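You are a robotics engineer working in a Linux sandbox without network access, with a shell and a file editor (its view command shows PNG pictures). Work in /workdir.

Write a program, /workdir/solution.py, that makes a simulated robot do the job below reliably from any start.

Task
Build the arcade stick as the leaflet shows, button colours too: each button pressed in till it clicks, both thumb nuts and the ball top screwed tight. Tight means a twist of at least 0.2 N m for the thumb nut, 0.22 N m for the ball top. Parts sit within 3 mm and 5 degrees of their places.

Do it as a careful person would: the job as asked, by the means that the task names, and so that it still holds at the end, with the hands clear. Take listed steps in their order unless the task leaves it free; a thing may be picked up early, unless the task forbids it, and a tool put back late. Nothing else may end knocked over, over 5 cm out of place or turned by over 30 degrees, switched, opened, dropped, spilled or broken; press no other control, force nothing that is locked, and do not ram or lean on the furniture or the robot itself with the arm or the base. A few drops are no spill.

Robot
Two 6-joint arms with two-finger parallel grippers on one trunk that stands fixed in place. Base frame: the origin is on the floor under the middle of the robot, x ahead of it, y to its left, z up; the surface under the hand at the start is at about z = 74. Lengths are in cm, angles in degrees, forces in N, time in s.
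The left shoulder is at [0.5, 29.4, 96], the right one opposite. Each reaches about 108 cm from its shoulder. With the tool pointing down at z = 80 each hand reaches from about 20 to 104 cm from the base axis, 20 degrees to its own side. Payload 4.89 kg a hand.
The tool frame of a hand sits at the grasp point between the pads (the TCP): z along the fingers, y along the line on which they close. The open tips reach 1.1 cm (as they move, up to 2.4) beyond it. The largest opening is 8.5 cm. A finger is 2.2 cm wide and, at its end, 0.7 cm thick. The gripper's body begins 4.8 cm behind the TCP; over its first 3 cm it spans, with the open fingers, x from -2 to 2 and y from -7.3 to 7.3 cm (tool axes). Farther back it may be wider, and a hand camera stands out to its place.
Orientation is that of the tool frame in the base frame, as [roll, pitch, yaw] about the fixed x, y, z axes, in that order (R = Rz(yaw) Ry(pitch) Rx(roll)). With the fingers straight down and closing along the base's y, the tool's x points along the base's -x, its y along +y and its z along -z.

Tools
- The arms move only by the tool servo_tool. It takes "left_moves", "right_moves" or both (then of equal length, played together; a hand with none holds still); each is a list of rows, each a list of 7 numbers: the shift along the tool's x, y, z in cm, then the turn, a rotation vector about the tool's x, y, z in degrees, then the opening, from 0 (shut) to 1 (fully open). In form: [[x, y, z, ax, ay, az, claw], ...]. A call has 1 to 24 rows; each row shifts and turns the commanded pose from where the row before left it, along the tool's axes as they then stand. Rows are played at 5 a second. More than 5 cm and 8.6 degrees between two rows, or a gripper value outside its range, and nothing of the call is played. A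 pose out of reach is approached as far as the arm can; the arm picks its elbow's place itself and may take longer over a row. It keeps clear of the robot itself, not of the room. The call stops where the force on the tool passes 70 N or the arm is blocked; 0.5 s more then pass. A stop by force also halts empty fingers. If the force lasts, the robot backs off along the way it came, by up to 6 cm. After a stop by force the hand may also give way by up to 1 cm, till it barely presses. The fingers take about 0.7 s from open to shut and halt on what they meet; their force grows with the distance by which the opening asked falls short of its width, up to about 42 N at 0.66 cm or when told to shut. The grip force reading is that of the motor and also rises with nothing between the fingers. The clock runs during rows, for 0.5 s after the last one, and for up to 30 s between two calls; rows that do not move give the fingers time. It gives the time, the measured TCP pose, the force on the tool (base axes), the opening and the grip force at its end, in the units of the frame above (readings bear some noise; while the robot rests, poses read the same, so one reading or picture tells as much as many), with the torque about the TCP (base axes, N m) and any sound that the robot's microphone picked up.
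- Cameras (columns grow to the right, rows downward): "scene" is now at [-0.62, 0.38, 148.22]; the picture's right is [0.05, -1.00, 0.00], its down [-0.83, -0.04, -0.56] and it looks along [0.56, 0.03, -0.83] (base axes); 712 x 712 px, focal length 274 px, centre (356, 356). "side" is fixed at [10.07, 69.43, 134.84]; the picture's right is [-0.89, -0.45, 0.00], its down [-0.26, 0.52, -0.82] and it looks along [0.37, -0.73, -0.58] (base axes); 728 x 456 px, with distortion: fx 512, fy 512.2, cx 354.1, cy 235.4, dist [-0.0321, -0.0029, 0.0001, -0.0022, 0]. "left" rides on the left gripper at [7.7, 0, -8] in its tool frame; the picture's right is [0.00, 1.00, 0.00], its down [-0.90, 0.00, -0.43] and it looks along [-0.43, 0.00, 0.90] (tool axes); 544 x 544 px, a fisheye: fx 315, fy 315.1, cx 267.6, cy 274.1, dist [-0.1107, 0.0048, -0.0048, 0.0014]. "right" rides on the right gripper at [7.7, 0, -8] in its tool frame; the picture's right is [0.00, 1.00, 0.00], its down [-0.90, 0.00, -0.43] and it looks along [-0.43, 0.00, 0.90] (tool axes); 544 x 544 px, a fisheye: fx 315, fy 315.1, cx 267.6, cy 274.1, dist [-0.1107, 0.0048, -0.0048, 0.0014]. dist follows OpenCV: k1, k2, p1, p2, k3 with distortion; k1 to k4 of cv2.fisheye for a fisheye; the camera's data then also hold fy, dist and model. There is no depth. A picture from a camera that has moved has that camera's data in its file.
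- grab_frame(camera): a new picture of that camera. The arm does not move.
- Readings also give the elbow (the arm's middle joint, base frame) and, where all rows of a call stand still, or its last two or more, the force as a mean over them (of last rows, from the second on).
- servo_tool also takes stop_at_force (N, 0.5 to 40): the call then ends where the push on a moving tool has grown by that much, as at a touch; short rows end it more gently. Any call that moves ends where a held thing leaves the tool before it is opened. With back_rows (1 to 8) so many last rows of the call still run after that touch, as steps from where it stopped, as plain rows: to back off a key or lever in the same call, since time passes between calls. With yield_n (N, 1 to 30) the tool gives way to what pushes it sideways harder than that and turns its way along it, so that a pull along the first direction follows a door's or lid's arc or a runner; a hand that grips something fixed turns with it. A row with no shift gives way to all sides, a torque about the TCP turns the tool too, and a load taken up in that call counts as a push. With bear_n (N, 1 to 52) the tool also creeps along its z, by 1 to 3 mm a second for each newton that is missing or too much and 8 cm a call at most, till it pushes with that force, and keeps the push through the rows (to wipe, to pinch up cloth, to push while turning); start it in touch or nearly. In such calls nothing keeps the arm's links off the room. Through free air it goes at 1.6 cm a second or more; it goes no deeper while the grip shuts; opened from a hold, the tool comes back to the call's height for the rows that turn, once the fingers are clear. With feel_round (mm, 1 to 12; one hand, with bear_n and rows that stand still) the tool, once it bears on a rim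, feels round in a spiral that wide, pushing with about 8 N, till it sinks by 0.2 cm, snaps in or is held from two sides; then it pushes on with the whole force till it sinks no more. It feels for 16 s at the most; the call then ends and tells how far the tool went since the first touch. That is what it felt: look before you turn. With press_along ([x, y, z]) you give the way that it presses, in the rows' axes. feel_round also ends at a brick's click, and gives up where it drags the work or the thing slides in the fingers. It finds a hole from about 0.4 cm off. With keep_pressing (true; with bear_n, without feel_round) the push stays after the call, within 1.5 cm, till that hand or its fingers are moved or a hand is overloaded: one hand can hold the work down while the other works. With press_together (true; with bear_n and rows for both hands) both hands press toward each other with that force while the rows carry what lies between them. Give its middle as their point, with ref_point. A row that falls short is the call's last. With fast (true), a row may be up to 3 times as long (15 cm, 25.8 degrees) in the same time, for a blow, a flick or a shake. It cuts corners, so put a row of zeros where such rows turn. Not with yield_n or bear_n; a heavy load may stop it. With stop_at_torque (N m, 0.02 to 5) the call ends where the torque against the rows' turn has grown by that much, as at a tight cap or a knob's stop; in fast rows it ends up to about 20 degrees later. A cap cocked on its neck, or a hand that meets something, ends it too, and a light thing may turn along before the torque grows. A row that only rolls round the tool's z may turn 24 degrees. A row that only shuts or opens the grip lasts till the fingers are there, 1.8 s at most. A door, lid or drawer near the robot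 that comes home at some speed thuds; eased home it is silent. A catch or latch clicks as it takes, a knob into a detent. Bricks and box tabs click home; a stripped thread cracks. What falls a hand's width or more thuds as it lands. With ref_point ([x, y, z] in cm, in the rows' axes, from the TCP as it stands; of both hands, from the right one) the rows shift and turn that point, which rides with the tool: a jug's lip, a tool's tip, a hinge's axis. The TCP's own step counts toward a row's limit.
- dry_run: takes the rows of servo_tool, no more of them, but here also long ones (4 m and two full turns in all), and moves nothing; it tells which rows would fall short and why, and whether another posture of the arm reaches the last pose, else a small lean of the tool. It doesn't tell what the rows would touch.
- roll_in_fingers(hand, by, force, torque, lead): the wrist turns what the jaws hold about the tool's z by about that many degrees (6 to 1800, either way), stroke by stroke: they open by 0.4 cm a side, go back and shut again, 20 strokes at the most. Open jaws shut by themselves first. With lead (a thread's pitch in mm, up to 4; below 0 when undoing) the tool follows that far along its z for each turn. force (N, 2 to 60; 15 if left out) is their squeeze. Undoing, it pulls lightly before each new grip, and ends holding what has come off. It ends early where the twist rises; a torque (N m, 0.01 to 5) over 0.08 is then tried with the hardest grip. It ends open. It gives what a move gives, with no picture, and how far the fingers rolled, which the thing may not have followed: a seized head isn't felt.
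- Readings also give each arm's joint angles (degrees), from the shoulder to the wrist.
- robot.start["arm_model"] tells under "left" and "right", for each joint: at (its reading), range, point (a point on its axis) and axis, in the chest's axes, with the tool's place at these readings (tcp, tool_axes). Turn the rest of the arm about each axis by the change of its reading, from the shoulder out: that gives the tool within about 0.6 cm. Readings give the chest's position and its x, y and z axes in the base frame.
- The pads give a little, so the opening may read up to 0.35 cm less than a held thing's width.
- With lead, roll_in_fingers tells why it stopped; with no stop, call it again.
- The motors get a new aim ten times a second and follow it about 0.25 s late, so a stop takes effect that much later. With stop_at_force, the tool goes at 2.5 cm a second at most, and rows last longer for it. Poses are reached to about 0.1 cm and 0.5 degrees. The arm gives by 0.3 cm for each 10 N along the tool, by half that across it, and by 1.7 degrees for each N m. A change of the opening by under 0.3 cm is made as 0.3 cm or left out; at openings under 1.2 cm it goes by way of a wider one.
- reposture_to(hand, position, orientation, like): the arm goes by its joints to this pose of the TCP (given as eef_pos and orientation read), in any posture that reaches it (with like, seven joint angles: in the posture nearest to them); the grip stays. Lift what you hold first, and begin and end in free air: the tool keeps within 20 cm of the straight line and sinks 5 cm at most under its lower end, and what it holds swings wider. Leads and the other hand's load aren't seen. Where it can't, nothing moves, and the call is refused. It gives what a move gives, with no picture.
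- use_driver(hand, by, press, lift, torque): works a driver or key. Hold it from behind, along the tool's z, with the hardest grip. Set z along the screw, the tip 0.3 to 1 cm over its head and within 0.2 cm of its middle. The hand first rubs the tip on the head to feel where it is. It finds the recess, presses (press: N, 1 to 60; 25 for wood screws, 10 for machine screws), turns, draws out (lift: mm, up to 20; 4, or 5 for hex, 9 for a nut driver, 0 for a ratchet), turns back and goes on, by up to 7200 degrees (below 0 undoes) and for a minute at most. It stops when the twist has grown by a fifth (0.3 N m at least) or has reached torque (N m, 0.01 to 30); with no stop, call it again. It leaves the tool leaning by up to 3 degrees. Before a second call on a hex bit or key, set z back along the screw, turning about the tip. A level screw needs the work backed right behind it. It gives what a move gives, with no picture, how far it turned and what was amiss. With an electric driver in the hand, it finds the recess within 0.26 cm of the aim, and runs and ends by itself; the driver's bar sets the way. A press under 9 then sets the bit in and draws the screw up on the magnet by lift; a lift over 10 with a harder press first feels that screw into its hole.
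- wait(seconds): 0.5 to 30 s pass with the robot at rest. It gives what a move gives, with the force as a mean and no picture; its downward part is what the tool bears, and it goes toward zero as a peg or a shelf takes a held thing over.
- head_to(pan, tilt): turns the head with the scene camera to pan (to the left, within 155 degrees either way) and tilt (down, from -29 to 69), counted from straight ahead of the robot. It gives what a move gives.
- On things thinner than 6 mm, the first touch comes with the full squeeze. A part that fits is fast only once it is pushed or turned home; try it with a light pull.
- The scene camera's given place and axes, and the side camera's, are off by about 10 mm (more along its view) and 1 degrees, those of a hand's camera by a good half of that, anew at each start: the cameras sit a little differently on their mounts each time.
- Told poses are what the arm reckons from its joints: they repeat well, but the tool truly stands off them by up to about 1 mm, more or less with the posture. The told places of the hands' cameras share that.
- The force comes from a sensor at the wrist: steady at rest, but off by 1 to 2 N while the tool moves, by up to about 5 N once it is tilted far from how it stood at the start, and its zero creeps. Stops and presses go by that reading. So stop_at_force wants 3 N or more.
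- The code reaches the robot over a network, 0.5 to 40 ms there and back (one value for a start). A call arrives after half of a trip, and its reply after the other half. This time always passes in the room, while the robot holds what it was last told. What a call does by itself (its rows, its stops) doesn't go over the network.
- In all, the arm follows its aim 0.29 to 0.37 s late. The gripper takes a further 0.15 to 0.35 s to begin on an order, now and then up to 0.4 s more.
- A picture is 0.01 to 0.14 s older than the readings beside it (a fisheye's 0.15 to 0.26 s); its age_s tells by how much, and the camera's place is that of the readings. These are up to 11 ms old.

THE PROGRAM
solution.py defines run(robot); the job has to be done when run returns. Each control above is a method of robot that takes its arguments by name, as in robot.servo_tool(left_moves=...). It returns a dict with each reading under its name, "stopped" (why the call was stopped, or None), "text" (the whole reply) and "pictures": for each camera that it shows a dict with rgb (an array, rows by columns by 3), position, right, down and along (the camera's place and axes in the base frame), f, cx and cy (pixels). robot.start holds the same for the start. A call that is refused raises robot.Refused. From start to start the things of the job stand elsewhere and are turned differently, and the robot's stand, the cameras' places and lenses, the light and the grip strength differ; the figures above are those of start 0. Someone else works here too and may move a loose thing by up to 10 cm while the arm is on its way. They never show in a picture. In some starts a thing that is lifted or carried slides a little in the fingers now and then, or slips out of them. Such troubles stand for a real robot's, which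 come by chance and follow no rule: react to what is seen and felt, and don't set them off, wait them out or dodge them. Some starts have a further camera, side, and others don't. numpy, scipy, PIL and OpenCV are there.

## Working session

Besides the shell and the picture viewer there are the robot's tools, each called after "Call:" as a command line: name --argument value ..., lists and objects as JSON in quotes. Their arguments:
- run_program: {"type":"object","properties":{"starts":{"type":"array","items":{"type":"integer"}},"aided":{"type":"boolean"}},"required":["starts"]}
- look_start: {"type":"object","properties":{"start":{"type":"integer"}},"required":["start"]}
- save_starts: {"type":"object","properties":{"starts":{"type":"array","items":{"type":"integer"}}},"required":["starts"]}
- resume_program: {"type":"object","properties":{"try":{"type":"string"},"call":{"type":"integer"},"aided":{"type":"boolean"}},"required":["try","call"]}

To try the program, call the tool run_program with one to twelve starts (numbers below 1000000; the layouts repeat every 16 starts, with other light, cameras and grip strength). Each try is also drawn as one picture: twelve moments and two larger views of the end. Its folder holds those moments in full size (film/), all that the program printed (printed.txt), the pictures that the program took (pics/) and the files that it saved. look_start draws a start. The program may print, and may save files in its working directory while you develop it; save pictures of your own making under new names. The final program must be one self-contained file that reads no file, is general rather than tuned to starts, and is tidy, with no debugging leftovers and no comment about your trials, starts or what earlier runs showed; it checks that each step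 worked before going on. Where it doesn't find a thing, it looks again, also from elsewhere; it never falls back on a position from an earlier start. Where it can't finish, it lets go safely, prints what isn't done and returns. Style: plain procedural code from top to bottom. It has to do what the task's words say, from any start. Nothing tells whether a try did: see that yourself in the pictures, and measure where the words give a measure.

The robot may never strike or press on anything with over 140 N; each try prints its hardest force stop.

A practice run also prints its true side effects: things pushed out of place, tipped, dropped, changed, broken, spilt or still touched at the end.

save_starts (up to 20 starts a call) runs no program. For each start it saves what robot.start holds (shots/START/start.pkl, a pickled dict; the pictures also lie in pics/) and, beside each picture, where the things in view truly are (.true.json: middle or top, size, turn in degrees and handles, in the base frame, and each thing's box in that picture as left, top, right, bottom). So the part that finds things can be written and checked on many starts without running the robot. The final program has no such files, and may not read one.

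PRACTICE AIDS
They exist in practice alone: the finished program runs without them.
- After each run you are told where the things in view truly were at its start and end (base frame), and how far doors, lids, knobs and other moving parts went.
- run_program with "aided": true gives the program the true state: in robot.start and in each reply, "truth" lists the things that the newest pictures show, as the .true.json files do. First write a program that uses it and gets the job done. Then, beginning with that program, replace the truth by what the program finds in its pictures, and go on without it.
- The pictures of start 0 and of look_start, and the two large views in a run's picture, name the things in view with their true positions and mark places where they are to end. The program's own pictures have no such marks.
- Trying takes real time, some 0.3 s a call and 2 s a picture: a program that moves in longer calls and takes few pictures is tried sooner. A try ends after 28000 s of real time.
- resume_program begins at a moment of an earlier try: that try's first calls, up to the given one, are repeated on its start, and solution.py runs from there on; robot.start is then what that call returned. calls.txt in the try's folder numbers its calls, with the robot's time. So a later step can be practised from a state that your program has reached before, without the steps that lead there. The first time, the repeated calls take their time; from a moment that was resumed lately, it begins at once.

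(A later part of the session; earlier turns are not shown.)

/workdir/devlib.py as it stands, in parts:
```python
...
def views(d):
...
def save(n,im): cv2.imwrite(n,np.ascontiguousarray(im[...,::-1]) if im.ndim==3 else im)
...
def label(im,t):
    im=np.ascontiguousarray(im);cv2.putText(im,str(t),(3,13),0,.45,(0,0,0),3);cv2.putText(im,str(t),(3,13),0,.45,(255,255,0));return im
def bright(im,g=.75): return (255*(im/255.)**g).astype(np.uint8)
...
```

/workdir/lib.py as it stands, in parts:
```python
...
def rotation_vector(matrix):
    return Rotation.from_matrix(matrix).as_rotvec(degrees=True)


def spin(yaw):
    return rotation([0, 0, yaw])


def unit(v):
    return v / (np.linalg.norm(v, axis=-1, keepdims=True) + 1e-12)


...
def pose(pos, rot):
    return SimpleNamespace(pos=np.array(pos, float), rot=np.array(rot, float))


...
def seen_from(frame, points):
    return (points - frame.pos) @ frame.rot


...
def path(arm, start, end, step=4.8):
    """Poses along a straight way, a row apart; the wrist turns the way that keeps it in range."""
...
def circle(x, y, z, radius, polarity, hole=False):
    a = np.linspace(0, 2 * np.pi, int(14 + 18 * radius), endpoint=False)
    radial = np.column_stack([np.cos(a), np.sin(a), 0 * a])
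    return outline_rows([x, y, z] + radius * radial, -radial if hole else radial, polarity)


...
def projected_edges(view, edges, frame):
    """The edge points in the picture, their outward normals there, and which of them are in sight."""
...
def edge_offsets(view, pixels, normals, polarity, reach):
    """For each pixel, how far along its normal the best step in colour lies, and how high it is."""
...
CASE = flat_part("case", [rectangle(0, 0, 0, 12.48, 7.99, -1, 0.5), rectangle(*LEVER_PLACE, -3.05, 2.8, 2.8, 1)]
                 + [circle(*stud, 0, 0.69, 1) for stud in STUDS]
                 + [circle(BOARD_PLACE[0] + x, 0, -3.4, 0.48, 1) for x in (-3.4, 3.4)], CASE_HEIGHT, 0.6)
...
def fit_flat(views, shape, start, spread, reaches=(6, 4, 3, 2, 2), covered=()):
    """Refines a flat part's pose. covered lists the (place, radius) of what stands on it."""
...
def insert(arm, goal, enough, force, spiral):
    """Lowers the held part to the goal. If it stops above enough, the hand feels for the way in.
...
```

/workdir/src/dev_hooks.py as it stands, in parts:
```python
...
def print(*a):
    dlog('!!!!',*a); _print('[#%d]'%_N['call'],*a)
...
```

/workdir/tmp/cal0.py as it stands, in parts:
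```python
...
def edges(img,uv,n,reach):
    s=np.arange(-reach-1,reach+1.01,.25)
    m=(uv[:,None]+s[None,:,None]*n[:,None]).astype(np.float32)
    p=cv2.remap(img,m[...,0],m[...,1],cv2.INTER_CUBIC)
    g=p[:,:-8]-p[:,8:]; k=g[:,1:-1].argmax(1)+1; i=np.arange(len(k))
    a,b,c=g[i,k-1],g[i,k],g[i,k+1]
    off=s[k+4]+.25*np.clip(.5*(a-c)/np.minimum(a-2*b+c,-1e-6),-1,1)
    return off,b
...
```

```bash
cd /workdir && cat > lg.sh <<'E'
#!/bin/sh
# lg.sh RUN START FROM TO [width]: log between two call numbers, compacted
awk -v a=$3 -v b=$4 '/^#/{n=substr($1,2)+0} n>=a&&n<=b' runs/$1_start$2/log.txt | grep -v "${NO:-TRUTH}" | sed -e 's/  */ /g' -e 's/, /,/g' -e "s/{'stop_at_force': \([0-9]*\)}/s\1/" -e 's/stopped in row \([0-9]*\) ([a-z]* hand): TOUCH/TOUCH\1/' -e 's/ Tz -\?0\.0[0-1]\? / /' -e 's/ 0\.[0-9]s$//' -e 's/\[-\?1\(80\.0\|79\.[5-9]\),-\?0\.[0-5],\(-\?[0-9]*\)\.[0-9]\]/y\2/' -e 's/F \[-\?[01]\.[0-9],-\?[01]\.[0-9],-\?[01]\.[0-9]\] //' -e 's/^\(#[0-9]*\) \([0-9]*\)\/[0-9]* /\1 \2 /' | cut -c1-${5:-260}
E
chmod +x lg.sh; ./lg.sh 011 32 1 216
```

```text
#1 3 L move<travel<find_in_view [52.01,26.04,104.6] y180 g 8.53 0.1 
#2 pic 1 find_in_view<get_bearings
 = find_flat <find_in_view top panel [50.83,30.16,77.19] rv[-0.8,0.5,-0.7] sup 1.00 n430
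#3 6 L move<calibrate<get_bearings [50.82,30.18,86.69] y111 g 8.53 0.0 
#4 pic 2 calibrate<get_bearings
 = find_flat <calibrate top panel [51.16,31.01,77.22] rv[0.2,1.0,-0.6] sup 1.00 n397
#5 9 L move<calibrate<get_bearings [50.81,30.18,86.7] y-179 g 8.53 0.0 
#6 pic 3 calibrate<get_bearings
 = find_flat <calibrate top panel [50.94,30.42,77.23] rv[-0.9,0.6,-0.6] sup 1.00 n402
#7 12 L move<calibrate<get_bearings [50.8,30.18,86.7] y-109 g 8.53 0.0 
#8 pic 4 calibrate<get_bearings
 = find_flat <calibrate top panel [51.48,30.04,77.24] rv[-0.9,-0.6,-0.7] sup 1.00 n389
#9 14 L move<calibrate<get_bearings [53.2,33.01,86.53] [-179.9,-27.3,-129.0] g 8.53 0.1 
#10 pic 5 calibrate<get_bearings
 = find_flat <calibrate top panel [51.45,30.27,77.43] rv[-1.0,-0.4,-0.2] sup 1.00 n362
#11 17 L move<calibrate<get_bearings [46.69,30.1,87.42] [-179.9,14.9,-179.2] Tz -0.02 g 8.53 0.1 
#12 pic 6 calibrate<get_bearings
 = find_flat <calibrate top panel [50.88,30.37,77.04] rv[-0.7,0.6,-0.9] sup 1.00 n389
#13 19 L move<calibrate<get_bearings [51.55,29.36,84.74] y-179 g 0.0 19.8 
#14 20 L move<touch_height<calibrate [51.54,29.37,84.75] y-179 g 0.0 20.0 
#15 21 L set_gap<touch_height<calibrate [51.54,29.37,84.75] y-179 g 0.0 19.4 
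#16 22 L move<touch_height<calibrate [51.64,29.29,81.0] y-179 g 0.0 20.0 
#17 25 L feel_down<touch_height<calibrate s3 [51.63,29.31,79.19] y-179 g 0.0 19.6 TOUCH12
 = touch_height <calibrate 76.77 off -0.02
#18 26 L move<calibrate<get_bearings [51.62,29.29,86.29] y-179 Tz -0.02 g 0.0 19.7 
 = calibrate <get_bearings [51.49,30.59,76.78] rv[-0.0,0.0,-0.2] mount [-0.17,0.08,0.63,-0.58,1.0,-0.03]
#19 30 L move<travel<find_in_view [51.99,4.08,104.65] y-179 g 8.48 0.0 
#20 pic 7 find_in_view<get_bearings
 = find_flat <find_in_view case [55.99,5.01,79.27] rv[0.0,0.4,-90.2] sup 0.95 n193
#21 32 L move<travel<find_in_view [56.07,4.95,93.62] y179 g 8.48 0.0 
#22 pic 8 find_in_view<get_bearings
 = find_flat <find_in_view case [56.31,5.24,78.91] rv[-0.3,0.5,-90.1] sup 0.69 n175
#23 35 L move<travel<find_in_view [40.3,14.25,87.47] y179 g 8.48 0.1 
#24 pic 9 find_in_view<mount_in_case
 = find_flat <find_in_view lever unit [34.61,13.4,77.43] rv[-0.1,-0.6,174.7] sup 0.95 n103
#25 37 L move<travel<find_in_view [34.68,13.41,87.65] y179 g 8.48 0.1 
#26 pic 10 find_in_view<mount_in_case
 = find_flat <find_in_view lever unit [34.72,13.4,77.42] rv[-0.1,0.2,84.8] sup 0.96 n104
#27 39 L move<travel<look_closely [34.66,13.39,86.54] y-170 g 8.48 0.1 
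#28 pic 11 look_closely<mount_in_case
#29 42 L move<travel<look_closely [34.77,13.38,86.55] y119 g 8.48 0.0 
#30 pic 12 look_closely<mount_in_case
 = fit_flat <mount_in_case lever unit [34.62,13.34,77.65] rv[2.7,0.2,85.2] sup 0.82 n177 d[-0.1,-0.05,0.23]
 = choose_grip <mount_in_case [34.62,13.34,78.84] rv[7.6,179.8,0.0] gap 6.7 room 2.63 cost 0.0
#31 44 L move<travel<grasp [34.6,13.37,85.53] y175 g 6.68 0.0 
#32 48 L feel_down<grasp<mount_in_case s5 [34.58,13.36,78.85] y175 g 6.68 0.1 
#33 50 L set_gap<grasp<mount_in_case [34.58,13.36,78.86] y175 g 5.28 24.7 
#34 54 L move<travel<carry [55.78,12.71,81.59] y179 g 5.28 25.1 
#35 pic 13 mount_in_case
 = fit_flat <see_case case [56.28,5.09,79.27] rv[-0.0,-0.0,-90.1] sup 0.39 n64 d[-0.02,-0.15,-0.0]
 = find_flat <see_case case [55.93,5.07,79.24] rv[0.2,0.1,-90.3] sup 0.62 n103
 = fit_flat <see_held_flat lever unit [55.89,12.82,80.38] rv[-0.2,-0.4,89.5] sup 0.88 n83 d[0.06,0.12,-0.01]
#36 56 L move<mount_in_case [55.38,12.52,81.47] [179.9,-0.8,179.7] g 5.28 24.8 
#37 pic 14 mount_in_case
 = fit_flat <see_case case [55.94,5.09,79.26] rv[0.1,0.0,-90.2] sup 0.56 n92 d[0.02,0.02,0.01]
 = fit_flat <see_held_flat lever unit [55.5,12.64,80.23] rv[0.1,-0.0,89.5] sup 0.90 n85 d[0.02,0.01,-0.02]
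#38 57 L move<mount_in_case [55.4,12.41,80.63] [179.9,-0.8,179.7] g 5.28 24.7 
#39 58 L feel_down<insert<mount_in_case s3 [55.37,12.44,80.4] y179 Tz 0.05 g 5.28 24.8 TOUCH4
#40 66 L press<insert<mount_in_case {'bear_n': 8,'feel_round': 2.5} [55.45,12.56,79.6] [-179.3,-0.4,180.0] Tz 0.03 g 5.28 24.3 the left tool went since the first touch: [0.01,0.13,0.03] | stopped in row 3 (left hand): it sank and bears again,or is held from tw
 = insert <mount_in_case 78.36 goal 77.91 enough 78.46
#41 68 L press<mount_in_case {'bear_n': 10} [55.46,12.53,79.57] y-179 F [-2.4,0.1,9.9] Tz 0.04 g 5.28 24.7 
#42 70 L set_gap<release<mount_in_case [55.46,12.52,79.58] y-180 g 6.33 0.1 
#43 71 L move<release<mount_in_case [55.42,12.68,86.18] [-179.3,-0.4,180.0] g 6.33 0.1 
#44 72 L move<mount_in_case [55.46,12.69,87.1] [-179.3,-0.4,180.0] g 8.53 0.0 
#45 pic 15 mount_in_case
 = fit_flat <see_case case [55.93,5.09,79.27] rv[0.0,0.0,-90.2] sup 0.63 n161 d[-0.01,-0.0,0.01]
 = fit_flat <mount_in_case lever unit [55.55,12.61,78.22] rv[-0.2,-0.2,89.9] sup 0.95 n103 d[0.1,0.02,-0.0]
#46 75 L move<travel<find_in_view [39.86,3.11,87.58] y-179 g 8.53 0.0 
#47 pic 16 find_in_view<mount_in_case
 = find_flat <find_in_view encoder board [39.98,3.55,74.76] rv[0.4,0.5,-90.0] sup 0.90 n171
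#48 76 L move<travel<look_closely [40.03,3.62,86.6] y-178 g 8.53 0.0 
#49 pic 17 look_closely<mount_in_case
#50 79 L move<travel<look_closely [39.99,3.49,86.6] y111 g 8.53 0.0 
#51 pic 18 look_closely<mount_in_case
 = fit_flat <mount_in_case encoder board [39.97,3.58,74.8] rv[0.2,0.1,-90.2] sup 0.91 n317 d[-0.01,0.03,0.03]
 = choose_grip <mount_in_case [39.97,3.58,77.1] rv[127.5,127.1,0.0] gap 4.3 room 0.33 cost 0.0
#52 81 L move<travel<grasp [39.94,3.61,85.62] y89 g 4.32 0.1 
#53 85 L feel_down<grasp<mount_in_case s5 [39.99,3.56,77.13] y89 g 4.32 0.0 
#54 87 L set_gap<grasp<mount_in_case [39.99,3.56,77.12] y89 g 3.6 24.8 
#55 90 L move<travel<carry [56.0,1.07,80.57] y89 g 3.6 24.7 
#56 pic 19 mount_in_case
 = fit_flat <see_case case [55.97,5.09,79.24] rv[-0.1,-0.1,-90.2] sup 0.72 n57 d[0.04,-0.0,-0.02]
 = fit_flat <see_held_flat encoder board [55.95,1.0,78.17] rv[0.1,0.5,-90.4] sup 0.75 n113 d[-0.03,-0.1,-0.07]
#57 92 L move<mount_in_case [55.99,1.17,80.25] y89 g 3.6 24.6 
#58 pic 20 mount_in_case
 = fit_flat <see_case case [56.0,5.08,79.23] rv[-0.1,-0.1,-90.2] sup 0.64 n50 d[0.03,-0.01,-0.01]
 = fit_flat <see_held_flat encoder board [55.97,1.1,77.82] rv[-0.1,-0.2,-90.5] sup 0.73 n109 d[0.01,0.02,-0.04]
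#59 93 L move<mount_in_case [56.02,1.17,79.58] y90 g 3.6 24.6 
#60 95 L feel_down<insert<mount_in_case s3 [55.98,1.15,78.35] y90 g 3.6 24.6 TOUCH8
 = insert <mount_in_case 75.92 goal 75.60 enough 76.15
#61 96 L press<mount_in_case {'bear_n': 10} [55.99,1.14,78.32] y90 F [-2.8,1.8,11.4] g 3.6 24.8 
#62 98 L set_gap<release<mount_in_case [55.99,1.14,78.32] y90 g 4.6 0.0 
#63 100 L move<release<mount_in_case [56.01,1.13,86.13] y90 g 4.6 0.0 
#64 101 L move<mount_in_case [56.01,1.14,87.02] y90 Tz -0.02 g 8.53 0.1 
#65 pic 21 mount_in_case
 = fit_flat <see_case case [55.99,5.07,79.25] rv[-0.0,-0.1,-90.2] sup 0.78 n114 d[-0.01,-0.01,0.01]
 = fit_flat <mount_in_case encoder board [55.96,1.08,75.85] rv[-0.0,0.7,-89.8] sup 0.90 n180 d[-0.02,0.01,-0.07]
#66 105 L move<travel<mount_panel [56.73,3.03,86.8] y-169 g 8.53 0.1 
#67 pic 22 mount_panel
 = fit_flat <see_case case [55.98,5.09,79.25] rv[0.0,0.0,-90.2] sup 0.71 n135 d[-0.02,0.02,0.0]
#68 108 L move<travel<find_in_view [53.52,31.3,86.61] y-79 g 8.53 0.1 
#69 pic 23 find_in_view<mount_panel
 = find_flat <find_in_view top panel [51.48,30.59,76.77] rv[-0.1,0.1,-0.2] sup 1.00 n395
#70 110 L move<travel<grasp [53.53,31.28,85.53] y-79 g 7.0 0.1 
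#71 114 L feel_down<grasp<mount_panel s5 [53.47,31.25,77.9] y-79 g 7.0 0.0 
#72 116 L set_gap<grasp<mount_panel [53.49,31.25,77.94] y-80 F [0.6,1.2,4.0] Tz -0.02 g 4.88 24.4 
#73 118 L move<mount_panel [53.54,31.27,80.87] y-80 F [-0.4,0.3,-2.2] Tz -0.02 g 4.88 24.2 
#74 pic 24 mount_panel
 = find_flat <see_held_flat top panel [51.53,30.57,79.73] rv[-0.2,0.2,3.2] sup 0.99 n271
#75 122 L move<travel<carry [56.49,3.06,85.83] y-173 g 4.88 24.5 
#76 pic 25 mount_panel
 = find_flat <see_held_flat top panel [55.76,5.15,84.66] rv[-0.4,-0.1,-90.3] sup 0.94 n258
#77 124 L move<mount_panel [56.75,3.06,83.23] y-173 g 4.88 24.4 
#78 pic 26 mount_panel
 = find_flat <see_held_flat top panel [56.02,5.15,82.09] rv[-0.3,-0.1,-90.3] sup 0.97 n265
#79 125 L move<mount_panel [56.63,2.91,82.67] y-173 g 4.88 24.4 
#80 128 L feel_down<insert<mount_panel s3 [56.66,2.94,80.86] y-173 g 4.88 24.3 TOUCH11
 = insert <mount_panel 79.73 goal 79.35 enough 79.90
#81 129 L press<mount_panel {'bear_n': 8} [56.69,2.93,80.82] y-173 F [-2.5,1.9,9.5] Tz 0.06 g 4.88 24.4 
#82 pic 27 mount_panel
 = find_flat <see_held_flat top panel [55.96,5.03,79.68] rv[0.0,0.0,-90.2] sup 0.97 n268
#83 131 L set_gap<release<mount_panel [56.7,2.92,80.82] y-173 g 6.8 0.0 
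#84 133 L move<release<mount_panel [56.68,2.9,86.1] y-173 g 6.8 0.0 
#85 137 L move<travel<park [47.88,51.07,104.53] y180 g 8.48 0.0 
#86 141 R move<travel<take_over [55.99,5.02,93.71] y180 Tz 0.03 g 8.53 0.1 
#87 144 R move<calibrate<take_over [55.99,5.01,89.14] y126 Tz 0.02 g 8.53 0.0 
#88 pic 28 calibrate<take_over
 = find_flat <calibrate top panel [55.87,4.77,80.54] rv[-0.8,0.2,-90.5] sup 0.96 n380
#89 147 R move<calibrate<take_over [55.99,5.01,89.14] y-164 Tz 0.02 g 8.53 0.0 
#90 pic 29 calibrate<take_over
 = find_flat <calibrate top panel [56.13,4.72,80.54] rv[-0.5,-0.7,-90.4] sup 0.99 n396
#91 149 R move<calibrate<take_over [55.98,5.04,89.14] y-93 Tz 0.03 g 8.53 0.1 
#92 pic 30 calibrate<take_over
 = find_flat <calibrate top panel [56.26,5.0,80.56] rv[0.4,-0.8,-90.5] sup 1.00 n384
#93 152 R move<calibrate<take_over [57.43,8.41,89.01] [-179.9,-27.0,-114.1] g 8.53 0.0 
#94 pic 31 calibrate<take_over
 = find_flat <calibrate top panel [56.42,5.17,80.42] rv[0.2,-0.7,-90.1] sup 0.96 n344
#95 154 R move<calibrate<take_over [52.01,3.89,89.87] [179.8,15.4,-163.9] g 8.53 0.0 
#96 pic 32 calibrate<take_over
 = find_flat <calibrate top panel [55.93,4.62,80.51] rv[-0.6,-0.7,-90.6] sup 0.99 n347
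#97 157 R move<calibrate<take_over [54.79,4.84,87.78] y-163 g 0.0 19.2 
#98 158 R move<touch_height<calibrate [54.79,4.84,87.78] y-163 Tz 0.02 g 0.0 19.0 
#99 159 R set_gap<touch_height<calibrate [54.79,4.84,87.78] y-163 Tz 0.02 g 0.0 18.7 
#100 160 R move<touch_height<calibrate [54.74,4.85,84.04] y-163 Tz 0.02 g 0.0 19.0 
#101 163 R feel_down<touch_height<calibrate s3 [54.68,4.84,82.08] y-163 Tz 0.03 g 0.0 18.7 TOUCH13
 = touch_height <calibrate 79.66 off -0.13
#102 165 R move<calibrate<take_over [54.71,4.84,89.3] y-163 g 0.0 18.3 
 = calibrate <take_over [56.02,4.94,79.7] rv[-0.1,-0.1,-89.9] mount [-0.06,-0.48,0.73,-0.22,0.94,-0.22]
#103 167 R move<travel<survey [43.01,18.92,93.26] y-179 Tz 0.02 g 8.48 0.2 
#104 pic 33 survey<take_over
#105 169 R move<travel<survey [43.01,-0.03,93.3] y-179 Tz 0.03 g 8.48 0.1 
#106 pic 34 survey<take_over
#107 171 R move<travel<survey [42.94,-21.12,93.33] y-179 Tz 0.03 g 8.48 0.1 
#108 pic 35 survey<take_over
#109 174 R move<travel<survey [67.07,-23.12,93.33] y-179 g 8.48 0.0 
#110 pic 36 survey<take_over
#111 176 R move<travel<survey [68.17,0.96,93.39] y-179 g 8.48 0.0 
#112 pic 37 survey<take_over
 = find_leaflet <survey [[22.5,21.0,-5.3],[-23.1,27.3,21.9]]
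#113 180 R move<travel<look_closely [43.66,-20.18,86.45] y157 Tz 0.02 g 8.48 0.1 
#114 pic 38 look_closely<find_round<fetch_round
#115 183 R move<travel<look_closely [43.76,-20.24,86.66] y-132 g 8.53 0.2 
#116 pic 39 look_closely<find_round<fetch_round
 = recognise <find_round want yellow near [ 43.7 -20.6]: yellow thumb nut [43.85,-20.5,75.24] rv[-0.0,-0.0,0.0] sup 0.77 n140 tilt 0 2.3s
 = choose_grip <fetch_round [43.85,-20.5,77.42] rv[0.0,180.0,0.0] gap 4.0 room 0.71 cost 0.0 1.0s
#117 188 R move<travel<grasp [43.79,-20.55,85.6] y179 Tz 0.02 g 4.0 0.0 
#118 192 R feel_down<grasp<fetch_round s5 [43.83,-20.54,77.46] y179 Tz 0.03 g 4.0 0.1 
#119 194 R set_gap<grasp<fetch_round [43.83,-20.54,77.46] y179 Tz 0.02 g 2.6 25.2 
#120 198 R move<travel<carry [49.77,15.78,84.84] y179 g 2.6 24.4 
#121 pic 40 line_up<screw_on
 = fit_flat <see_panel top panel [56.09,4.98,79.74] rv[-0.0,-0.1,-89.9] sup 1.00 n169 d[0.07,0.05,0.05]
 = fit_edges <line_up [49.82,15.77,82.65] rv[-0.7,-0.3,0.0] sup 0.78 n64 d[0.02,-0.01,-0.03]
#122 200 R move<line_up<screw_on [49.76,15.77,84.2] y179 Tz 0.03 g 2.6 24.8 
#123 202 R feel_down<insert<screw_on s3 [49.7,15.76,83.15] y179 Tz 0.02 g 2.6 25.2 TOUCH7
 = insert <screw_on 80.96 goal 80.64 enough 81.24
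#124 203 R press<screw_on {'bear_n': 6} [49.7,15.76,83.15] y179 F [-1.4,-1.4,6.7] Tz 0.02 g 2.6 25.0 
#125 270 R screw_on {'by': 1800,'force': 15,'torque': 0.28,'lead': 1.0} [49.65,15.71,83.08] [-179.5,0.8,70.9] g 3.88 0.1 fingers rolled: 1010.0 | strokes: 7
#126 334 R screw_on {'by': 1800,'force': 15,'torque': 0.28,'lead': 1.0} [49.68,15.72,82.81] [-179.2,0.2,71.0] Tz 0.02 g 3.88 0.0 fingers rolled: 900.0 | strokes: 6
#127 371 R screw_on {'by': 1800,'force': 15,'torque': 0.28,'lead': 1.0} [49.76,15.76,82.67] [-179.8,-0.9,170.7] Tz 0.02 g 3.92 0.2 fingers rolled: 294.0 | strokes: 4 | stopped: the twist at the wrist rose to the torque asked for
#128 372 R set_gap<release<screw_on [49.76,15.76,82.67] [-179.8,-0.9,170.7] Tz 0.02 g 3.92 0.0 
#129 374 R move<release<screw_on [49.73,15.74,86.68] [-179.8,-0.9,170.7] g 3.92 0.1 
#130 375 R move<screw_on [49.71,15.74,86.69] y-179 g 3.92 0.0 
#131 377 R move<touch_height<screw_on [49.8,15.75,86.67] y-179 g 0.0 17.9 
#132 378 R set_gap<touch_height<screw_on [49.8,15.75,86.67] y-179 g 0.0 18.9 
#133 379 R move<touch_height<screw_on [49.82,15.84,84.56] y-179 Tz 0.02 g 0.0 18.3 
#134 381 R feel_down<touch_height<screw_on s3 [49.8,15.81,83.42] y-179 Tz 0.03 g 0.0 18.2 TOUCH8
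 = touch_height <screw_on 81.00 off -0.10
#135 382 R move<screw_on [49.79,15.8,86.39] y-179 g 0.0 18.4 
#136 385 R move<travel<look_closely [36.44,-7.88,86.53] y176 g 8.53 0.1 
#137 pic 41 look_closely<find_round<fetch_round
#138 387 R move<travel<look_closely [36.44,-7.87,86.61] y-113 g 8.53 0.0 
#139 pic 42 look_closely<find_round<fetch_round
 = recognise <find_round want yellow near [36.3 -7.7]: yellow thumb nut [36.46,-7.72,75.26] rv[-0.0,0.0,0.0] sup 0.90 n163 tilt 0 2.4s
 = choose_grip <fetch_round [36.46,-7.72,77.42] rv[46.6,-173.9,-0.0] gap 4.0 room 1.52 cost 0.0
#140 393 R move<travel<grasp [36.42,-7.75,85.61] y-150 Tz 0.03 g 3.92 0.0 
#141 397 R feel_down<grasp<fetch_round s5 [36.48,-7.73,77.48] y-150 Tz 0.02 g 3.92 0.1 
#142 398 R set_gap<grasp<fetch_round [36.48,-7.73,77.48] y-150 Tz 0.02 g 2.56 25.0 
#143 402 R move<travel<carry [62.47,-5.74,84.96] y180 g 2.56 24.9 
#144 pic 43 line_up<screw_on
 = fit_flat <see_panel top panel [55.89,4.9,79.7] rv[-0.0,0.0,-89.8] sup 0.96 n278 d[-0.2,-0.09,0.01]
 = fit_edges <line_up [62.49,-5.75,82.74] rv[-1.4,-0.4,-0.0] sup 0.79 n64 d[0.04,-0.01,-0.03]
#145 404 R move<line_up<screw_on [62.25,-5.86,84.22] y-179 Tz 0.03 g 2.56 25.4 
#146 406 R feel_down<insert<screw_on s3 [62.26,-5.82,83.17] y179 Tz -0.1 g 2.52 24.9 TOUCH8
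 = insert <screw_on 80.95 goal 80.60 enough 81.20
#147 407 R press<screw_on {'bear_n': 6} [62.26,-5.82,83.17] y179 F [-1.4,-0.7,6.8] Tz -0.12 g 2.52 24.6 
#148 473 R screw_on {'by': 1800,'force': 15,'torque': 0.28,'lead': 1.0} [62.29,-5.8,82.97] [-179.4,0.7,51.1] g 3.8 0.2 fingers rolled: 1030.0 | strokes: 7
#149 538 R screw_on {'by': 1800,'force': 15,'torque': 0.28,'lead': 1.0} [62.27,-5.83,82.86] [-179.3,0.7,51.1] g 3.8 0.1 fingers rolled: 900.0 | strokes: 6
#150 576 R screw_on {'by': 1800,'force': 15,'torque': 0.28,'lead': 1.0} [62.26,-5.82,82.87] [179.9,-0.8,-176.2] g 3.84 0.0 fingers rolled: 268.0 | strokes: 4 | stopped: the twist at the wrist rose to the torque asked for
#151 577 R set_gap<release<screw_on [62.26,-5.82,82.87] [179.9,-0.8,-176.2] Tz 0.02 g 3.84 0.1 
#152 578 R move<release<screw_on [62.24,-5.83,86.88] [179.9,-0.8,-176.3] g 3.84 0.1 
#153 580 R move<screw_on [62.21,-5.83,86.9] y-179 g 3.84 0.0 
#154 581 R move<touch_height<screw_on [62.27,-5.83,86.84] y-179 g 0.0 19.2 
#155 582 R set_gap<touch_height<screw_on [62.27,-5.83,86.83] y-179 g 0.0 19.1 
#156 584 R move<touch_height<screw_on [62.27,-5.93,84.52] y-179 Tz 0.02 g 0.0 18.5 
#157 586 R feel_down<touch_height<screw_on s3 [62.27,-5.93,83.41] y-179 Tz 0.02 g 0.0 15.1 TOUCH8
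 = touch_height <screw_on 80.99 off -0.07
#158 587 R move<screw_on [62.3,-5.93,86.43] y-179 g 0.0 18.7 
#159 589 R move<travel<look_closely [43.72,-10.3,86.6] y169 g 8.48 0.0 
#160 pic 44 look_closely<find_round<fetch_round
#161 592 R move<travel<look_closely [43.86,-10.23,86.6] y-120 g 8.48 0.1 
#162 pic 45 look_closely<find_round<fetch_round
 = recognise <find_round want white near [ 43.9 -10.3]: white small button [43.43,-10.31,75.91] rv[-0.0,-0.0,0.0] sup 0.72 n123 tilt 0 1.8s
 = choose_grip <fetch_round [43.43,-10.31,78.31] rv[15.7,-179.3,-0.0] gap 4.2 room 0.72 cost 0.0
#163 597 R move<travel<grasp [43.43,-10.31,85.6] y-170 Tz 0.03 g 4.2 0.1 
#164 600 R feel_down<grasp<fetch_round s5 [43.44,-10.28,78.24] y-169 Tz 0.03 g 4.2 0.1 
#165 602 R set_gap<grasp<fetch_round [43.44,-10.28,78.24] y-169 Tz 0.02 g 2.81 24.6 
#166 606 R move<travel<carry [61.5,7.96,84.96] y-179 Tz 0.02 g 2.81 24.5 
#167 pic 46 line_up<mount_button
 = fit_flat <see_panel top panel [56.04,4.86,79.71] rv[0.0,-0.1,-89.9] sup 0.88 n296 d[0.15,-0.04,0.02]
 = fit_edges <line_up [61.54,7.95,82.61] rv[0.3,-0.6,-0.0] sup 0.64 n57 d[0.05,-0.01,-0.0]
#168 608 R move<line_up<mount_button [61.76,7.92,84.26] y-179 Tz 0.02 g 2.81 24.5 
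#169 610 R feel_down<insert<mount_button s3 [61.74,7.91,82.88] y-179 Tz 0.03 g 2.76 24.9 
 = insert <mount_button 80.53 goal 80.46 enough 80.61
#170 611 R set_gap<mount_button [61.74,7.91,82.83] y-179 Tz 0.02 g 3.64 0.0 
#171 613 R move<mount_button [61.73,7.91,85.14] y-179 g 3.64 0.1 
#172 614 R move<touch_height<mount_button [61.73,7.91,85.14] y-179 g 0.0 20.4 
#173 615 R set_gap<touch_height<mount_button [61.73,7.91,85.14] y-179 g 0.0 20.7 
#174 616 R move<touch_height<mount_button [61.74,7.84,84.49] y-179 g 0.0 20.5 
#175 619 R feel_down<touch_height<mount_button s3 [61.75,7.86,83.06] y-179 Tz 0.02 g 0.0 14.8 TOUCH10
 = touch_height <mount_button 80.64 off 0.15
#176 620 R press<mount_button {'bear_n': 14} [61.76,7.84,82.92] y-179 F [-3.0,-2.5,13.1] Tz 0.02 g 0.0 14.9 heard: snap
#177 622 R move<mount_button [61.73,7.84,85.26] y-179 Tz -0.02 g 0.0 20.2 
!!!! white button: the hand did not get to its place
#178 623 R set_gap<release<recover [61.73,7.84,85.26] y-179 Tz -0.02 g 0.8 0.0 
#179 624 R move<release<recover [61.76,7.83,89.27] y-179 g 0.8 0.1 
#180 626 R move<travel<look_closely [61.72,7.85,88.11] y176 Tz 0.03 g 8.53 0.0 
#181 pic 47 look_closely<find_round<fetch_round
#182 628 R move<travel<look_closely [61.71,7.85,88.1] y-113 Tz 0.02 g 8.53 0.1 
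#183 pic 48 look_closely<find_round<fetch_round
 = recognise <find_round want white near [61.7 7.8]: white small button [61.29,7.94,80.2] rv[-0.0,0.0,0.0] sup 0.32 n55 tilt 0 1.3s
 = choose_grip <fetch_round [61.29,7.94,82.61] rv[46.6,-173.9,-0.0] gap 4.2 room 0.79 cost 0.0
#184 632 R move<travel<grasp [61.29,7.96,87.6] y-149 Tz 0.03 g 4.16 0.0 
#185 635 R feel_down<grasp<fetch_round s5 [61.31,7.96,82.65] y-149 g 4.16 0.0 
#186 636 R set_gap<grasp<fetch_round [61.37,7.86,82.78] y-149 F [1.1,-3.0,2.6] g 1.93 24.5 heard: pop
!!!! white button: the fingers did not shut on the small button
#187 638 R set_gap<release<recover [61.37,7.86,82.79] y-149 Tz 0.02 g 2.6 0.1 
#188 639 R move<release<recover [61.32,7.94,86.61] y-149 g 2.6 0.0 
#189 642 R move<travel<look_closely [34.5,4.89,86.56] y-170 g 8.53 0.0 
#190 pic 49 look_closely<find_round<fetch_round
#191 644 R move<travel<look_closely [34.5,4.8,86.54] y-100 g 8.53 0.0 
#192 pic 50 look_closely<find_round<fetch_round
 = recognise <find_round want white near [34.6 5. ]: white small button [34.46,4.89,75.86] rv[-0.0,-0.0,0.0] sup 0.77 n132 tilt 0 2.1s
 = choose_grip <fetch_round [34.46,4.89,78.31] rv[61.6,-169.1,-0.0] gap 4.2 room 5.60 cost 0.0
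#193 649 R move<travel<grasp [34.5,4.88,85.65] y-140 Tz 0.03 g 4.12 0.0 
#194 653 R feel_down<grasp<fetch_round s5 [34.55,4.91,78.26] y-140 g 4.12 0.0 
#195 654 R set_gap<grasp<fetch_round [34.55,4.91,78.26] y-140 Tz 0.02 g 2.76 25.1 
#196 659 R move<travel<carry [61.84,7.84,85.12] y-180 g 2.76 24.2 
#197 pic 51 line_up<mount_button
 = fit_flat <see_panel top panel [56.03,4.87,79.71] rv[0.0,-0.0,-89.9] sup 0.85 n280 d[-0.01,0.02,0.01]
 = fit_edges <line_up [61.85,7.8,82.76] rv[-1.1,-0.6,0.0] sup 0.66 n58 d[0.08,-0.02,0.0]
#198 660 R move<line_up<mount_button [61.73,7.93,84.35] y180 F [0.1,0.5,2.6] Tz 0.02 g 2.76 25.1 
#199 661 R feel_down<insert<mount_button s3 [61.74,7.93,84.35] y180 Tz 0.02 g 2.76 24.3 TOUCH3
#200 663 R press<insert<mount_button {'bear_n': 8,'feel_round': 3} [61.7,7.96,84.22] y180 Tz 0.02 g 2.76 24.6 the right tool went since the first touch: [-0.01,-0.01,-0.06] | heard: snap | stopped in row 3 (right hand): it sank and bears again,or is held from 
!!!! white button: the small button did not go in
#201 668 R move<travel<carry [34.56,4.86,79.68] y-140 Tz 0.03 g 2.76 24.8 
#202 670 R feel_down<put_down<recover s3 [34.58,4.87,78.28] y-140 g 2.76 25.3 TOUCH10
#203 672 R set_gap<release<put_down [34.59,4.87,78.28] y-140 Tz 0.03 g 4.16 0.0 
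#204 673 R move<release<put_down [34.57,4.84,86.55] y-140 g 4.16 0.0 
#205 675 R move<travel<look_closely [34.58,4.84,86.55] y-170 g 8.53 0.1 
#206 pic 52 look_closely<find_round<fetch_round
#207 678 R move<travel<look_closely [34.6,4.84,86.66] y-100 g 8.53 0.0 
#208 pic 53 look_closely<find_round<fetch_round
 = recognise <find_round want white near [34.8 4.9]: white small button [34.61,4.75,75.89] rv[-0.0,0.0,0.0] sup 0.80 n138 tilt 0 2.0s
 = choose_grip <fetch_round [34.61,4.75,78.31] rv[61.6,-169.1,-0.0] gap 4.2 room 5.47 cost 0.0
#209 682 R move<travel<grasp [34.57,4.75,85.66] y-140 g 4.16 0.1 
#210 686 R feel_down<grasp<fetch_round s5 [34.6,4.79,78.32] y-139 Tz 0.03 g 4.16 0.0 
#211 687 R set_gap<grasp<fetch_round [34.6,4.79,78.31] y-139 Tz 0.02 g 2.76 24.8 
#212 692 R move<travel<carry [61.78,7.89,85.21] y-179 g 2.76 24.7 
#213 pic 54 line_up<mount_button
 = fit_flat <see_panel top panel [56.03,4.86,79.71] rv[0.0,-0.1,-89.9] sup 0.84 n283 d[0.0,-0.01,0.01]
 = fit_edges <line_up [61.82,7.88,82.79] rv[0.2,-0.1,0.0] sup 0.66 n59 d[0.04,0.0,-0.0]
#214 693 R move<line_up<mount_button [61.67,7.89,84.32] y-179 Tz 0.02 g 2.76 24.5 
#215 694 R feel_down<insert<mount_button s3 [61.67,7.88,84.24] y-179 g 2.76 25.1 TOUCH3
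#216 712 R press<insert<mount_button {'bear_n': 8,'feel_round': 3} [61.77,7.55,84.22] y179 F [2.5,2.1,6.4] g 2.76 24.3 the right tool went since the first touch: [0.1,-0.34,0.0]
!!!! white button: the small button did not go in
```

```bash
cd /workdir && ./lg.sh 011 34 1 22 | grep "find_flat\|calibrate <" | cut -c1-150; echo; ./lg.sh 011 36 18 48 | grep -v "pic\|move"; echo;  NO=XX ./lg.sh 011 40 30 70 200 | grep -v "pic\|move<travel<look"
```

```text
 = find_flat <find_in_view top panel [51.05,35.35,77.12] rv[0.0,0.3,0.4] sup 1.00 n430
 = find_flat <calibrate top panel [51.11,35.65,77.12] rv[0.2,0.2,0.5] sup 1.00 n399
 = find_flat <calibrate top panel [51.24,35.37,77.09] rv[-0.0,0.2,0.4] sup 1.00 n398
 = find_flat <calibrate top panel [51.52,35.36,77.12] rv[-0.2,0.0,0.4] sup 1.00 n387
 = find_flat <calibrate top panel [51.54,35.47,77.16] rv[0.2,0.3,0.5] sup 1.00 n375
 = find_flat <calibrate top panel [51.14,35.38,77.02] rv[-0.2,0.2,0.4] sup 1.00 n388
 = calibrate <get_bearings [51.38,35.58,76.76] rv[0.1,0.0,0.0] mount [0.23,-0.07,0.39,-0.22,-0.11,0.43]
 = find_flat <find_in_view case [55.81,10.11,79.3] rv[0.1,-1.1,-90.4] sup 0.89 n182
 = find_flat <find_in_view case None

 = calibrate <get_bearings [51.59,30.6,76.78] rv[-0.1,-0.0,0.6] mount [-0.29,-0.04,-0.61,-0.6,0.25,-0.51]
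 = find_flat <find_in_view case [56.09,5.04,79.24] rv[-0.3,0.2,-89.5] sup 0.93 n191
 = find_flat <find_in_view case [56.43,5.27,78.91] rv[-0.6,0.2,-89.2] sup 0.73 n179
 = find_flat <find_in_view lever unit [43.8,11.89,77.42] rv[-0.7,0.2,171.9] sup 0.96 n104
 = fit_flat <mount_in_case lever unit [43.65,11.87,77.69] rv[0.7,-2.2,171.9] sup 0.69 n150 d[-0.15,-0.02,0.27]
 = find_flat <find_in_view lever unit [43.83,11.9,77.46] rv[-0.6,0.3,171.8] sup 0.98 n106
 = fit_flat <mount_in_case lever unit [43.65,11.86,77.73] rv[1.6,-2.4,172.0] sup 0.82 n177 d[-0.17,-0.04,0.27]
 = choose_grip <mount_in_case [43.65,11.86,78.92] rv[12.6,179.6,0.0] gap 6.7 room 0.85 cost 0.0
#36 53 L feel_down<grasp<mount_in_case s5 [43.69,11.8,78.9] y171 g 6.68 0.1 
#37 56 L set_gap<grasp<mount_in_case [43.68,11.81,78.9] y171 Tz -0.02 g 5.27 31.5 
 = fit_flat <see_case case [56.51,5.13,79.3] rv[-0.0,-0.0,-89.4] sup 0.43 n72 d[0.08,-0.14,0.01]
 = find_flat <see_case case [56.18,5.13,79.3] rv[-0.2,0.1,-89.3] sup 0.63 n118
 = fit_flat <see_held_flat lever unit [55.81,12.85,80.36] rv[0.9,-0.5,-179.7] sup 0.91 n86 d[0.03,0.0,-0.06]
 = fit_flat <see_case case [56.16,5.14,79.31] rv[0.0,0.0,-89.4] sup 0.60 n101 d[-0.02,0.01,0.0]
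 = fit_flat <see_held_flat lever unit [55.58,12.65,80.22] rv[0.3,-0.5,-179.2] sup 0.88 n84 d[0.02,0.04,-0.02]
#43 63 L feel_down<insert<mount_in_case s3 [55.66,12.5,80.3] [179.4,-0.1,-179.2] F [2.2,0.7,-1.8] Tz -0.08 g 5.27 31.2 TOUCH5
#44 81 L press<insert<mount_in_case {'bear_n': 8,'feel_round': 2.5} [55.71,12.57,79.58] [179.5,-0.7,-178.7] F [-1.7,5.1,7.6] Tz -0.63 g 5.27 31.1 the left tool went since the first touch: [0.07,0.04,-0.02]
 = insert <mount_in_case 78.33 goal 77.96 enough 78.51
#45 82 L press<mount_in_case {'bear_n': 10} [55.71,12.56,79.58] [179.5,-0.7,-178.7] F [-2.0,5.2,10.3] Tz -0.64 g 5.27 31.3 
#46 84 L set_gap<release<mount_in_case [55.71,12.57,79.58] [179.5,-0.6,-178.7] Tz -0.02 g 6.32 0.1 

 = find_flat <find_in_view lever unit [25.63,22.17,77.51] rv[-0.5,0.3,56.5] sup 0.93 n100
#31 45 L move<travel<find_in_view [25.64,22.17,87.62] y179 g 8.52 0.1 
 = find_flat <find_in_view lever unit [25.68,22.09,77.49] rv[0.5,0.3,56.8] sup 0.96 n104
 = fit_flat <mount_in_case lever unit [25.62,22.11,77.61] rv[1.1,0.7,56.7] sup 0.95 n205 d[-0.06,0.02,0.13]
 = choose_grip <mount_in_case [25.62,22.11,78.81] rv[51.6,172.4,0.0] gap 6.7 room 2.32 cost 0.0
#37 51 L move<travel<grasp [25.69,22.1,85.6] y146 Tz 0.02 g 6.72 0.0 
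#38 55 L feel_down<grasp<mount_in_case s5 [25.67,22.1,78.72] y146 Tz 0.03 g 6.72 0.0 
#39 57 L set_gap<grasp<mount_in_case [25.67,22.09,78.73] y146 F [-0.7,0.5,3.0] Tz 0.02 g 5.28 22.4 
#40 61 L move<travel<carry [45.52,17.4,81.52] y179 Tz 0.02 g 5.28 21.5 
 TRUTH lever unit [45.4,17.5,81.5] y0 t0
 = fit_flat <see_case case [45.9,9.92,79.24] rv[0.0,0.1,-90.4] sup 0.66 n115 d[-0.03,0.05,-0.04]
 = fit_flat <see_held_flat lever unit [45.53,17.33,80.45] rv[-0.6,-0.6,89.5] sup 0.89 n85 d[0.06,-0.05,0.04]
#42 62 L move<mount_in_case [45.44,17.51,81.28] y179 Tz 0.03 g 5.28 21.5 
 TRUTH lever unit [45.3,17.5,80.6] y-1 t1
 = fit_flat <see_case case [45.92,9.89,79.23] rv[0.0,0.1,-90.4] sup 0.65 n110 d[0.02,-0.03,-0.01]
 = fit_flat <see_held_flat lever unit [45.09,17.3,80.05] rv[1.7,1.3,89.3] sup 0.82 n75 d[-0.35,-0.14,-0.16]
#44 64 L move<mount_in_case [45.74,17.54,80.75] [-179.6,1.4,179.9] F [-2.1,-0.3,3.8] Tz 0.09 g 5.28 22.2 
 TRUTH lever unit [45.6,17.6,80.1] y0 t2
#45 65 L feel_down<insert<mount_in_case s3 [45.73,17.55,80.75] [-179.5,1.6,179.9] Tz 0.02 g 5.28 22.4 TOUCH3
 TRUTH lever unit [45.6,17.6,80.1] y0 t3
#46 76 L press<insert<mount_in_case {'bear_n': 8,'feel_round': 2.5} [45.56,17.53,79.97] [-179.4,-0.5,179.6] Tz 0.03 g 5.28 21.8 the left tool went since the first touch: [-0.15,-0.02,-0.78] | stopped 
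 TRUTH lever unit [45.4,17.6,79.4] y0 t0
!!!! lever unit: the lever unit did not go in
#47 79 L move<travel<carry [25.76,22.16,80.97] [-178.8,-1.7,146.6] Tz 0.03 g 5.28 21.7 
 TRUTH lever unit [25.6,22.3,80.4] y-33 t1
!!!! While clearing the hand: the hand did not get to its place
#48 82 L move<travel<find_in_view [29.9,19.0,87.58] y179 Tz 0.02 g 8.52 0.0 
 TRUTH lever unit [25.5,22.2,78.6] y-34 t0
 = find_flat <find_in_view lever unit [25.57,22.2,77.56] rv[-0.2,1.1,145.7] sup 0.93 n100
#50 84 L move<travel<find_in_view [25.57,22.24,87.57] y179 g 8.52 0.0 
 = find_flat <find_in_view lever unit [25.61,22.11,77.47] rv[0.3,0.5,55.8] sup 0.92 n99
 = fit_flat <mount_in_case lever unit [25.55,22.11,77.65] rv[1.1,1.4,55.6] sup 0.82 n178 d[-0.06,-0.01,0.18]
 = choose_grip <mount_in_case [25.55,22.11,78.85] rv[53.2,172.0,0.0] gap 6.7 room 2.37 cost 0.0
#56 91 L move<travel<grasp [25.52,22.09,85.59] y145 g 6.72 0.0 
#57 94 L feel_down<grasp<mount_in_case s5 [25.58,22.06,78.89] y145 Tz 0.03 g 6.72 0.0 
#58 96 L set_gap<grasp<mount_in_case [25.57,22.07,78.91] y145 F [-0.5,0.2,3.2] g 5.28 21.6 
#59 100 L move<travel<carry [45.56,17.33,81.6] y179 g 5.28 21.8 
 TRUTH lever unit [45.4,17.4,81.3] y0 t0
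 = fit_flat <see_case case [45.9,9.91,79.25] rv[0.1,0.1,-90.4] sup 0.66 n116 d[-0.02,0.02,0.02]
 = fit_flat <see_held_flat lever unit [45.51,17.25,80.32] rv[-0.2,-0.4,89.4] sup 0.90 n85 d[-0.02,-0.1,-0.02]
#61 101 L move<mount_in_case [45.55,17.53,81.53] y179 Tz 0.02 g 5.28 21.9 
 TRUTH lever unit [45.4,17.6,81.3] y0 t1
 = fit_flat <see_case case [45.9,9.91,79.26] rv[0.0,0.1,-90.4] sup 0.64 n111 d[-0.01,-0.01,0.01]
 = fit_flat <see_held_flat lever unit [45.45,17.44,80.24] rv[0.1,0.0,89.4] sup 0.89 n84 d[-0.03,-0.01,-0.01]
#63 103 L move<mount_in_case [45.46,17.51,80.69] y179 g 5.28 22.0 
 TRUTH lever unit [45.3,17.5,80.4] y0 t1
#64 104 L feel_down<insert<mount_in_case s3 [45.45,17.49,80.48] [-180.0,-0.6,179.5] g 5.28 21.6 TOUCH3
 TRUTH lever unit [45.3,17.5,80.2] y0 t1
#65 110 L press<insert<mount_in_case {'bear_n': 8,'feel_round': 2.5} [45.59,17.5,79.58] [-179.4,0.7,-179.7] g 5.28 22.0 the left tool went since the first touch: [0.14,0.0,-0.9] | stopped in row 3 (le
 TRUTH lever unit [45.5,17.5,79.3] y1 t0
 = insert <mount_in_case 78.29 goal 77.91 enough 78.46
#66 112 L press<mount_in_case {'bear_n': 10} [45.6,17.5,79.57] [-179.4,0.7,-179.8] F [-1.2,1.3,8.8] g 5.28 21.6 
 TRUTH green [57.5,-15.4,75.7] y165 t19
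#67 114 L set_gap<release<mount_in_case [45.59,17.5,79.58] [-179.4,0.7,-179.8] g 6.31 0.1 
 TRUTH green [57.5,-15.4,75.7] y166 t19
#68 115 L move<release<mount_in_case [45.49,17.55,86.3] [-179.4,0.7,-179.7] g 6.31 0.0 
#69 116 L move<mount_in_case [45.46,17.56,87.04] [-179.4,0.7,-179.7] g 8.52 0.0 
 = fit_flat <see_case case [45.9,9.91,79.27] rv[0.0,0.0,-90.4] sup 0.77 n200 d[0.0,0.0,0.01]
 = fit_flat <mount_in_case lever unit [45.56,17.39,78.25] rv[-0.3,-0.2,90.0] sup 0.94 n102 d[0.1,-0.02,0.02]
```

```bash
cd /workdir && cat > ov.py <<'E'
from lib import *; from devlib import *
def draw(v,edges,f,box=None,sc=2,txt='',g=.6):
    v=ld(v);px,n,seen=projected_edges(v,edges,f)
    if box is None:
        lo=np.maximum(px[seen].min(0)-15,0).astype(int);hi=np.minimum(px[seen].max(0)+15,544).astype(int)
    else: lo,hi=np.array(box[:2]),np.array(box[2:])
    im=bright(cv2.resize(v.rgb[lo[1]:hi[1],lo[0]:hi[0]],None,fx=sc,fy=sc,interpolation=cv2.INTER_CUBIC),g)
    off,h=edge_offsets(v,px[seen],n[seen],edges[seen,9],2)
    for q,o,hh in zip(px[seen],off,h):
        cv2.circle(im,tuple(np.round((q-lo+.5)*sc-.5).astype(int).tolist()),1,(0,255,0) if hh>8 and abs(o)<1 else (255,0,255),-1)
    return label(im[::-1,::-1],txt)
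def vis(shape,v,f):
    to=unit(seen_from(f,v.pos)-shape.outline[:,:3])
    return shape.outline[shape.walls_hidden|((to*shape.outline[:,3:6]).sum(1)<0.05)]
E
cat > tmp/t6.py <<'E'
import sys; sys.path.insert(0,'.')
from ov import *
ims=[]
for s,i,c in [(34,8,(55.9,10.1)),(32,8,(56,5.05)),(32,13,(56,5.05))]:
    v=ld(views(f'runs/011_start{s}')[i])
    f=fit_flat([v],CASE,pose([*c,v.tray+4.7],spin(-90)),[.3,.3,.05,.1,.1,1])
    print(f.pos,f.support,rotation_vector(f.rot))
    ims.append(draw(v,vis(CASE,v,f),f,(22,130,522,400),2.4))
save('tmp/a.png',np.vstack(ims))
E
python3 tmp/t6.py
```

```text
[55.86980063 10.08269365 79.27304893] 0.9019607843137255 [ 1.95849617e-02 -1.41384681e-02 -9.00646552e+01]
[55.96157117  5.06786066 79.29657621] 0.9529411764705882 [ 2.81190279e-02 -1.87241682e-02 -9.02246659e+01]
[55.92362867  5.08393832 79.26232982] 0.6107784431137725 [ 1.94531882e-02  9.27513629e-03 -9.02794653e+01]
```

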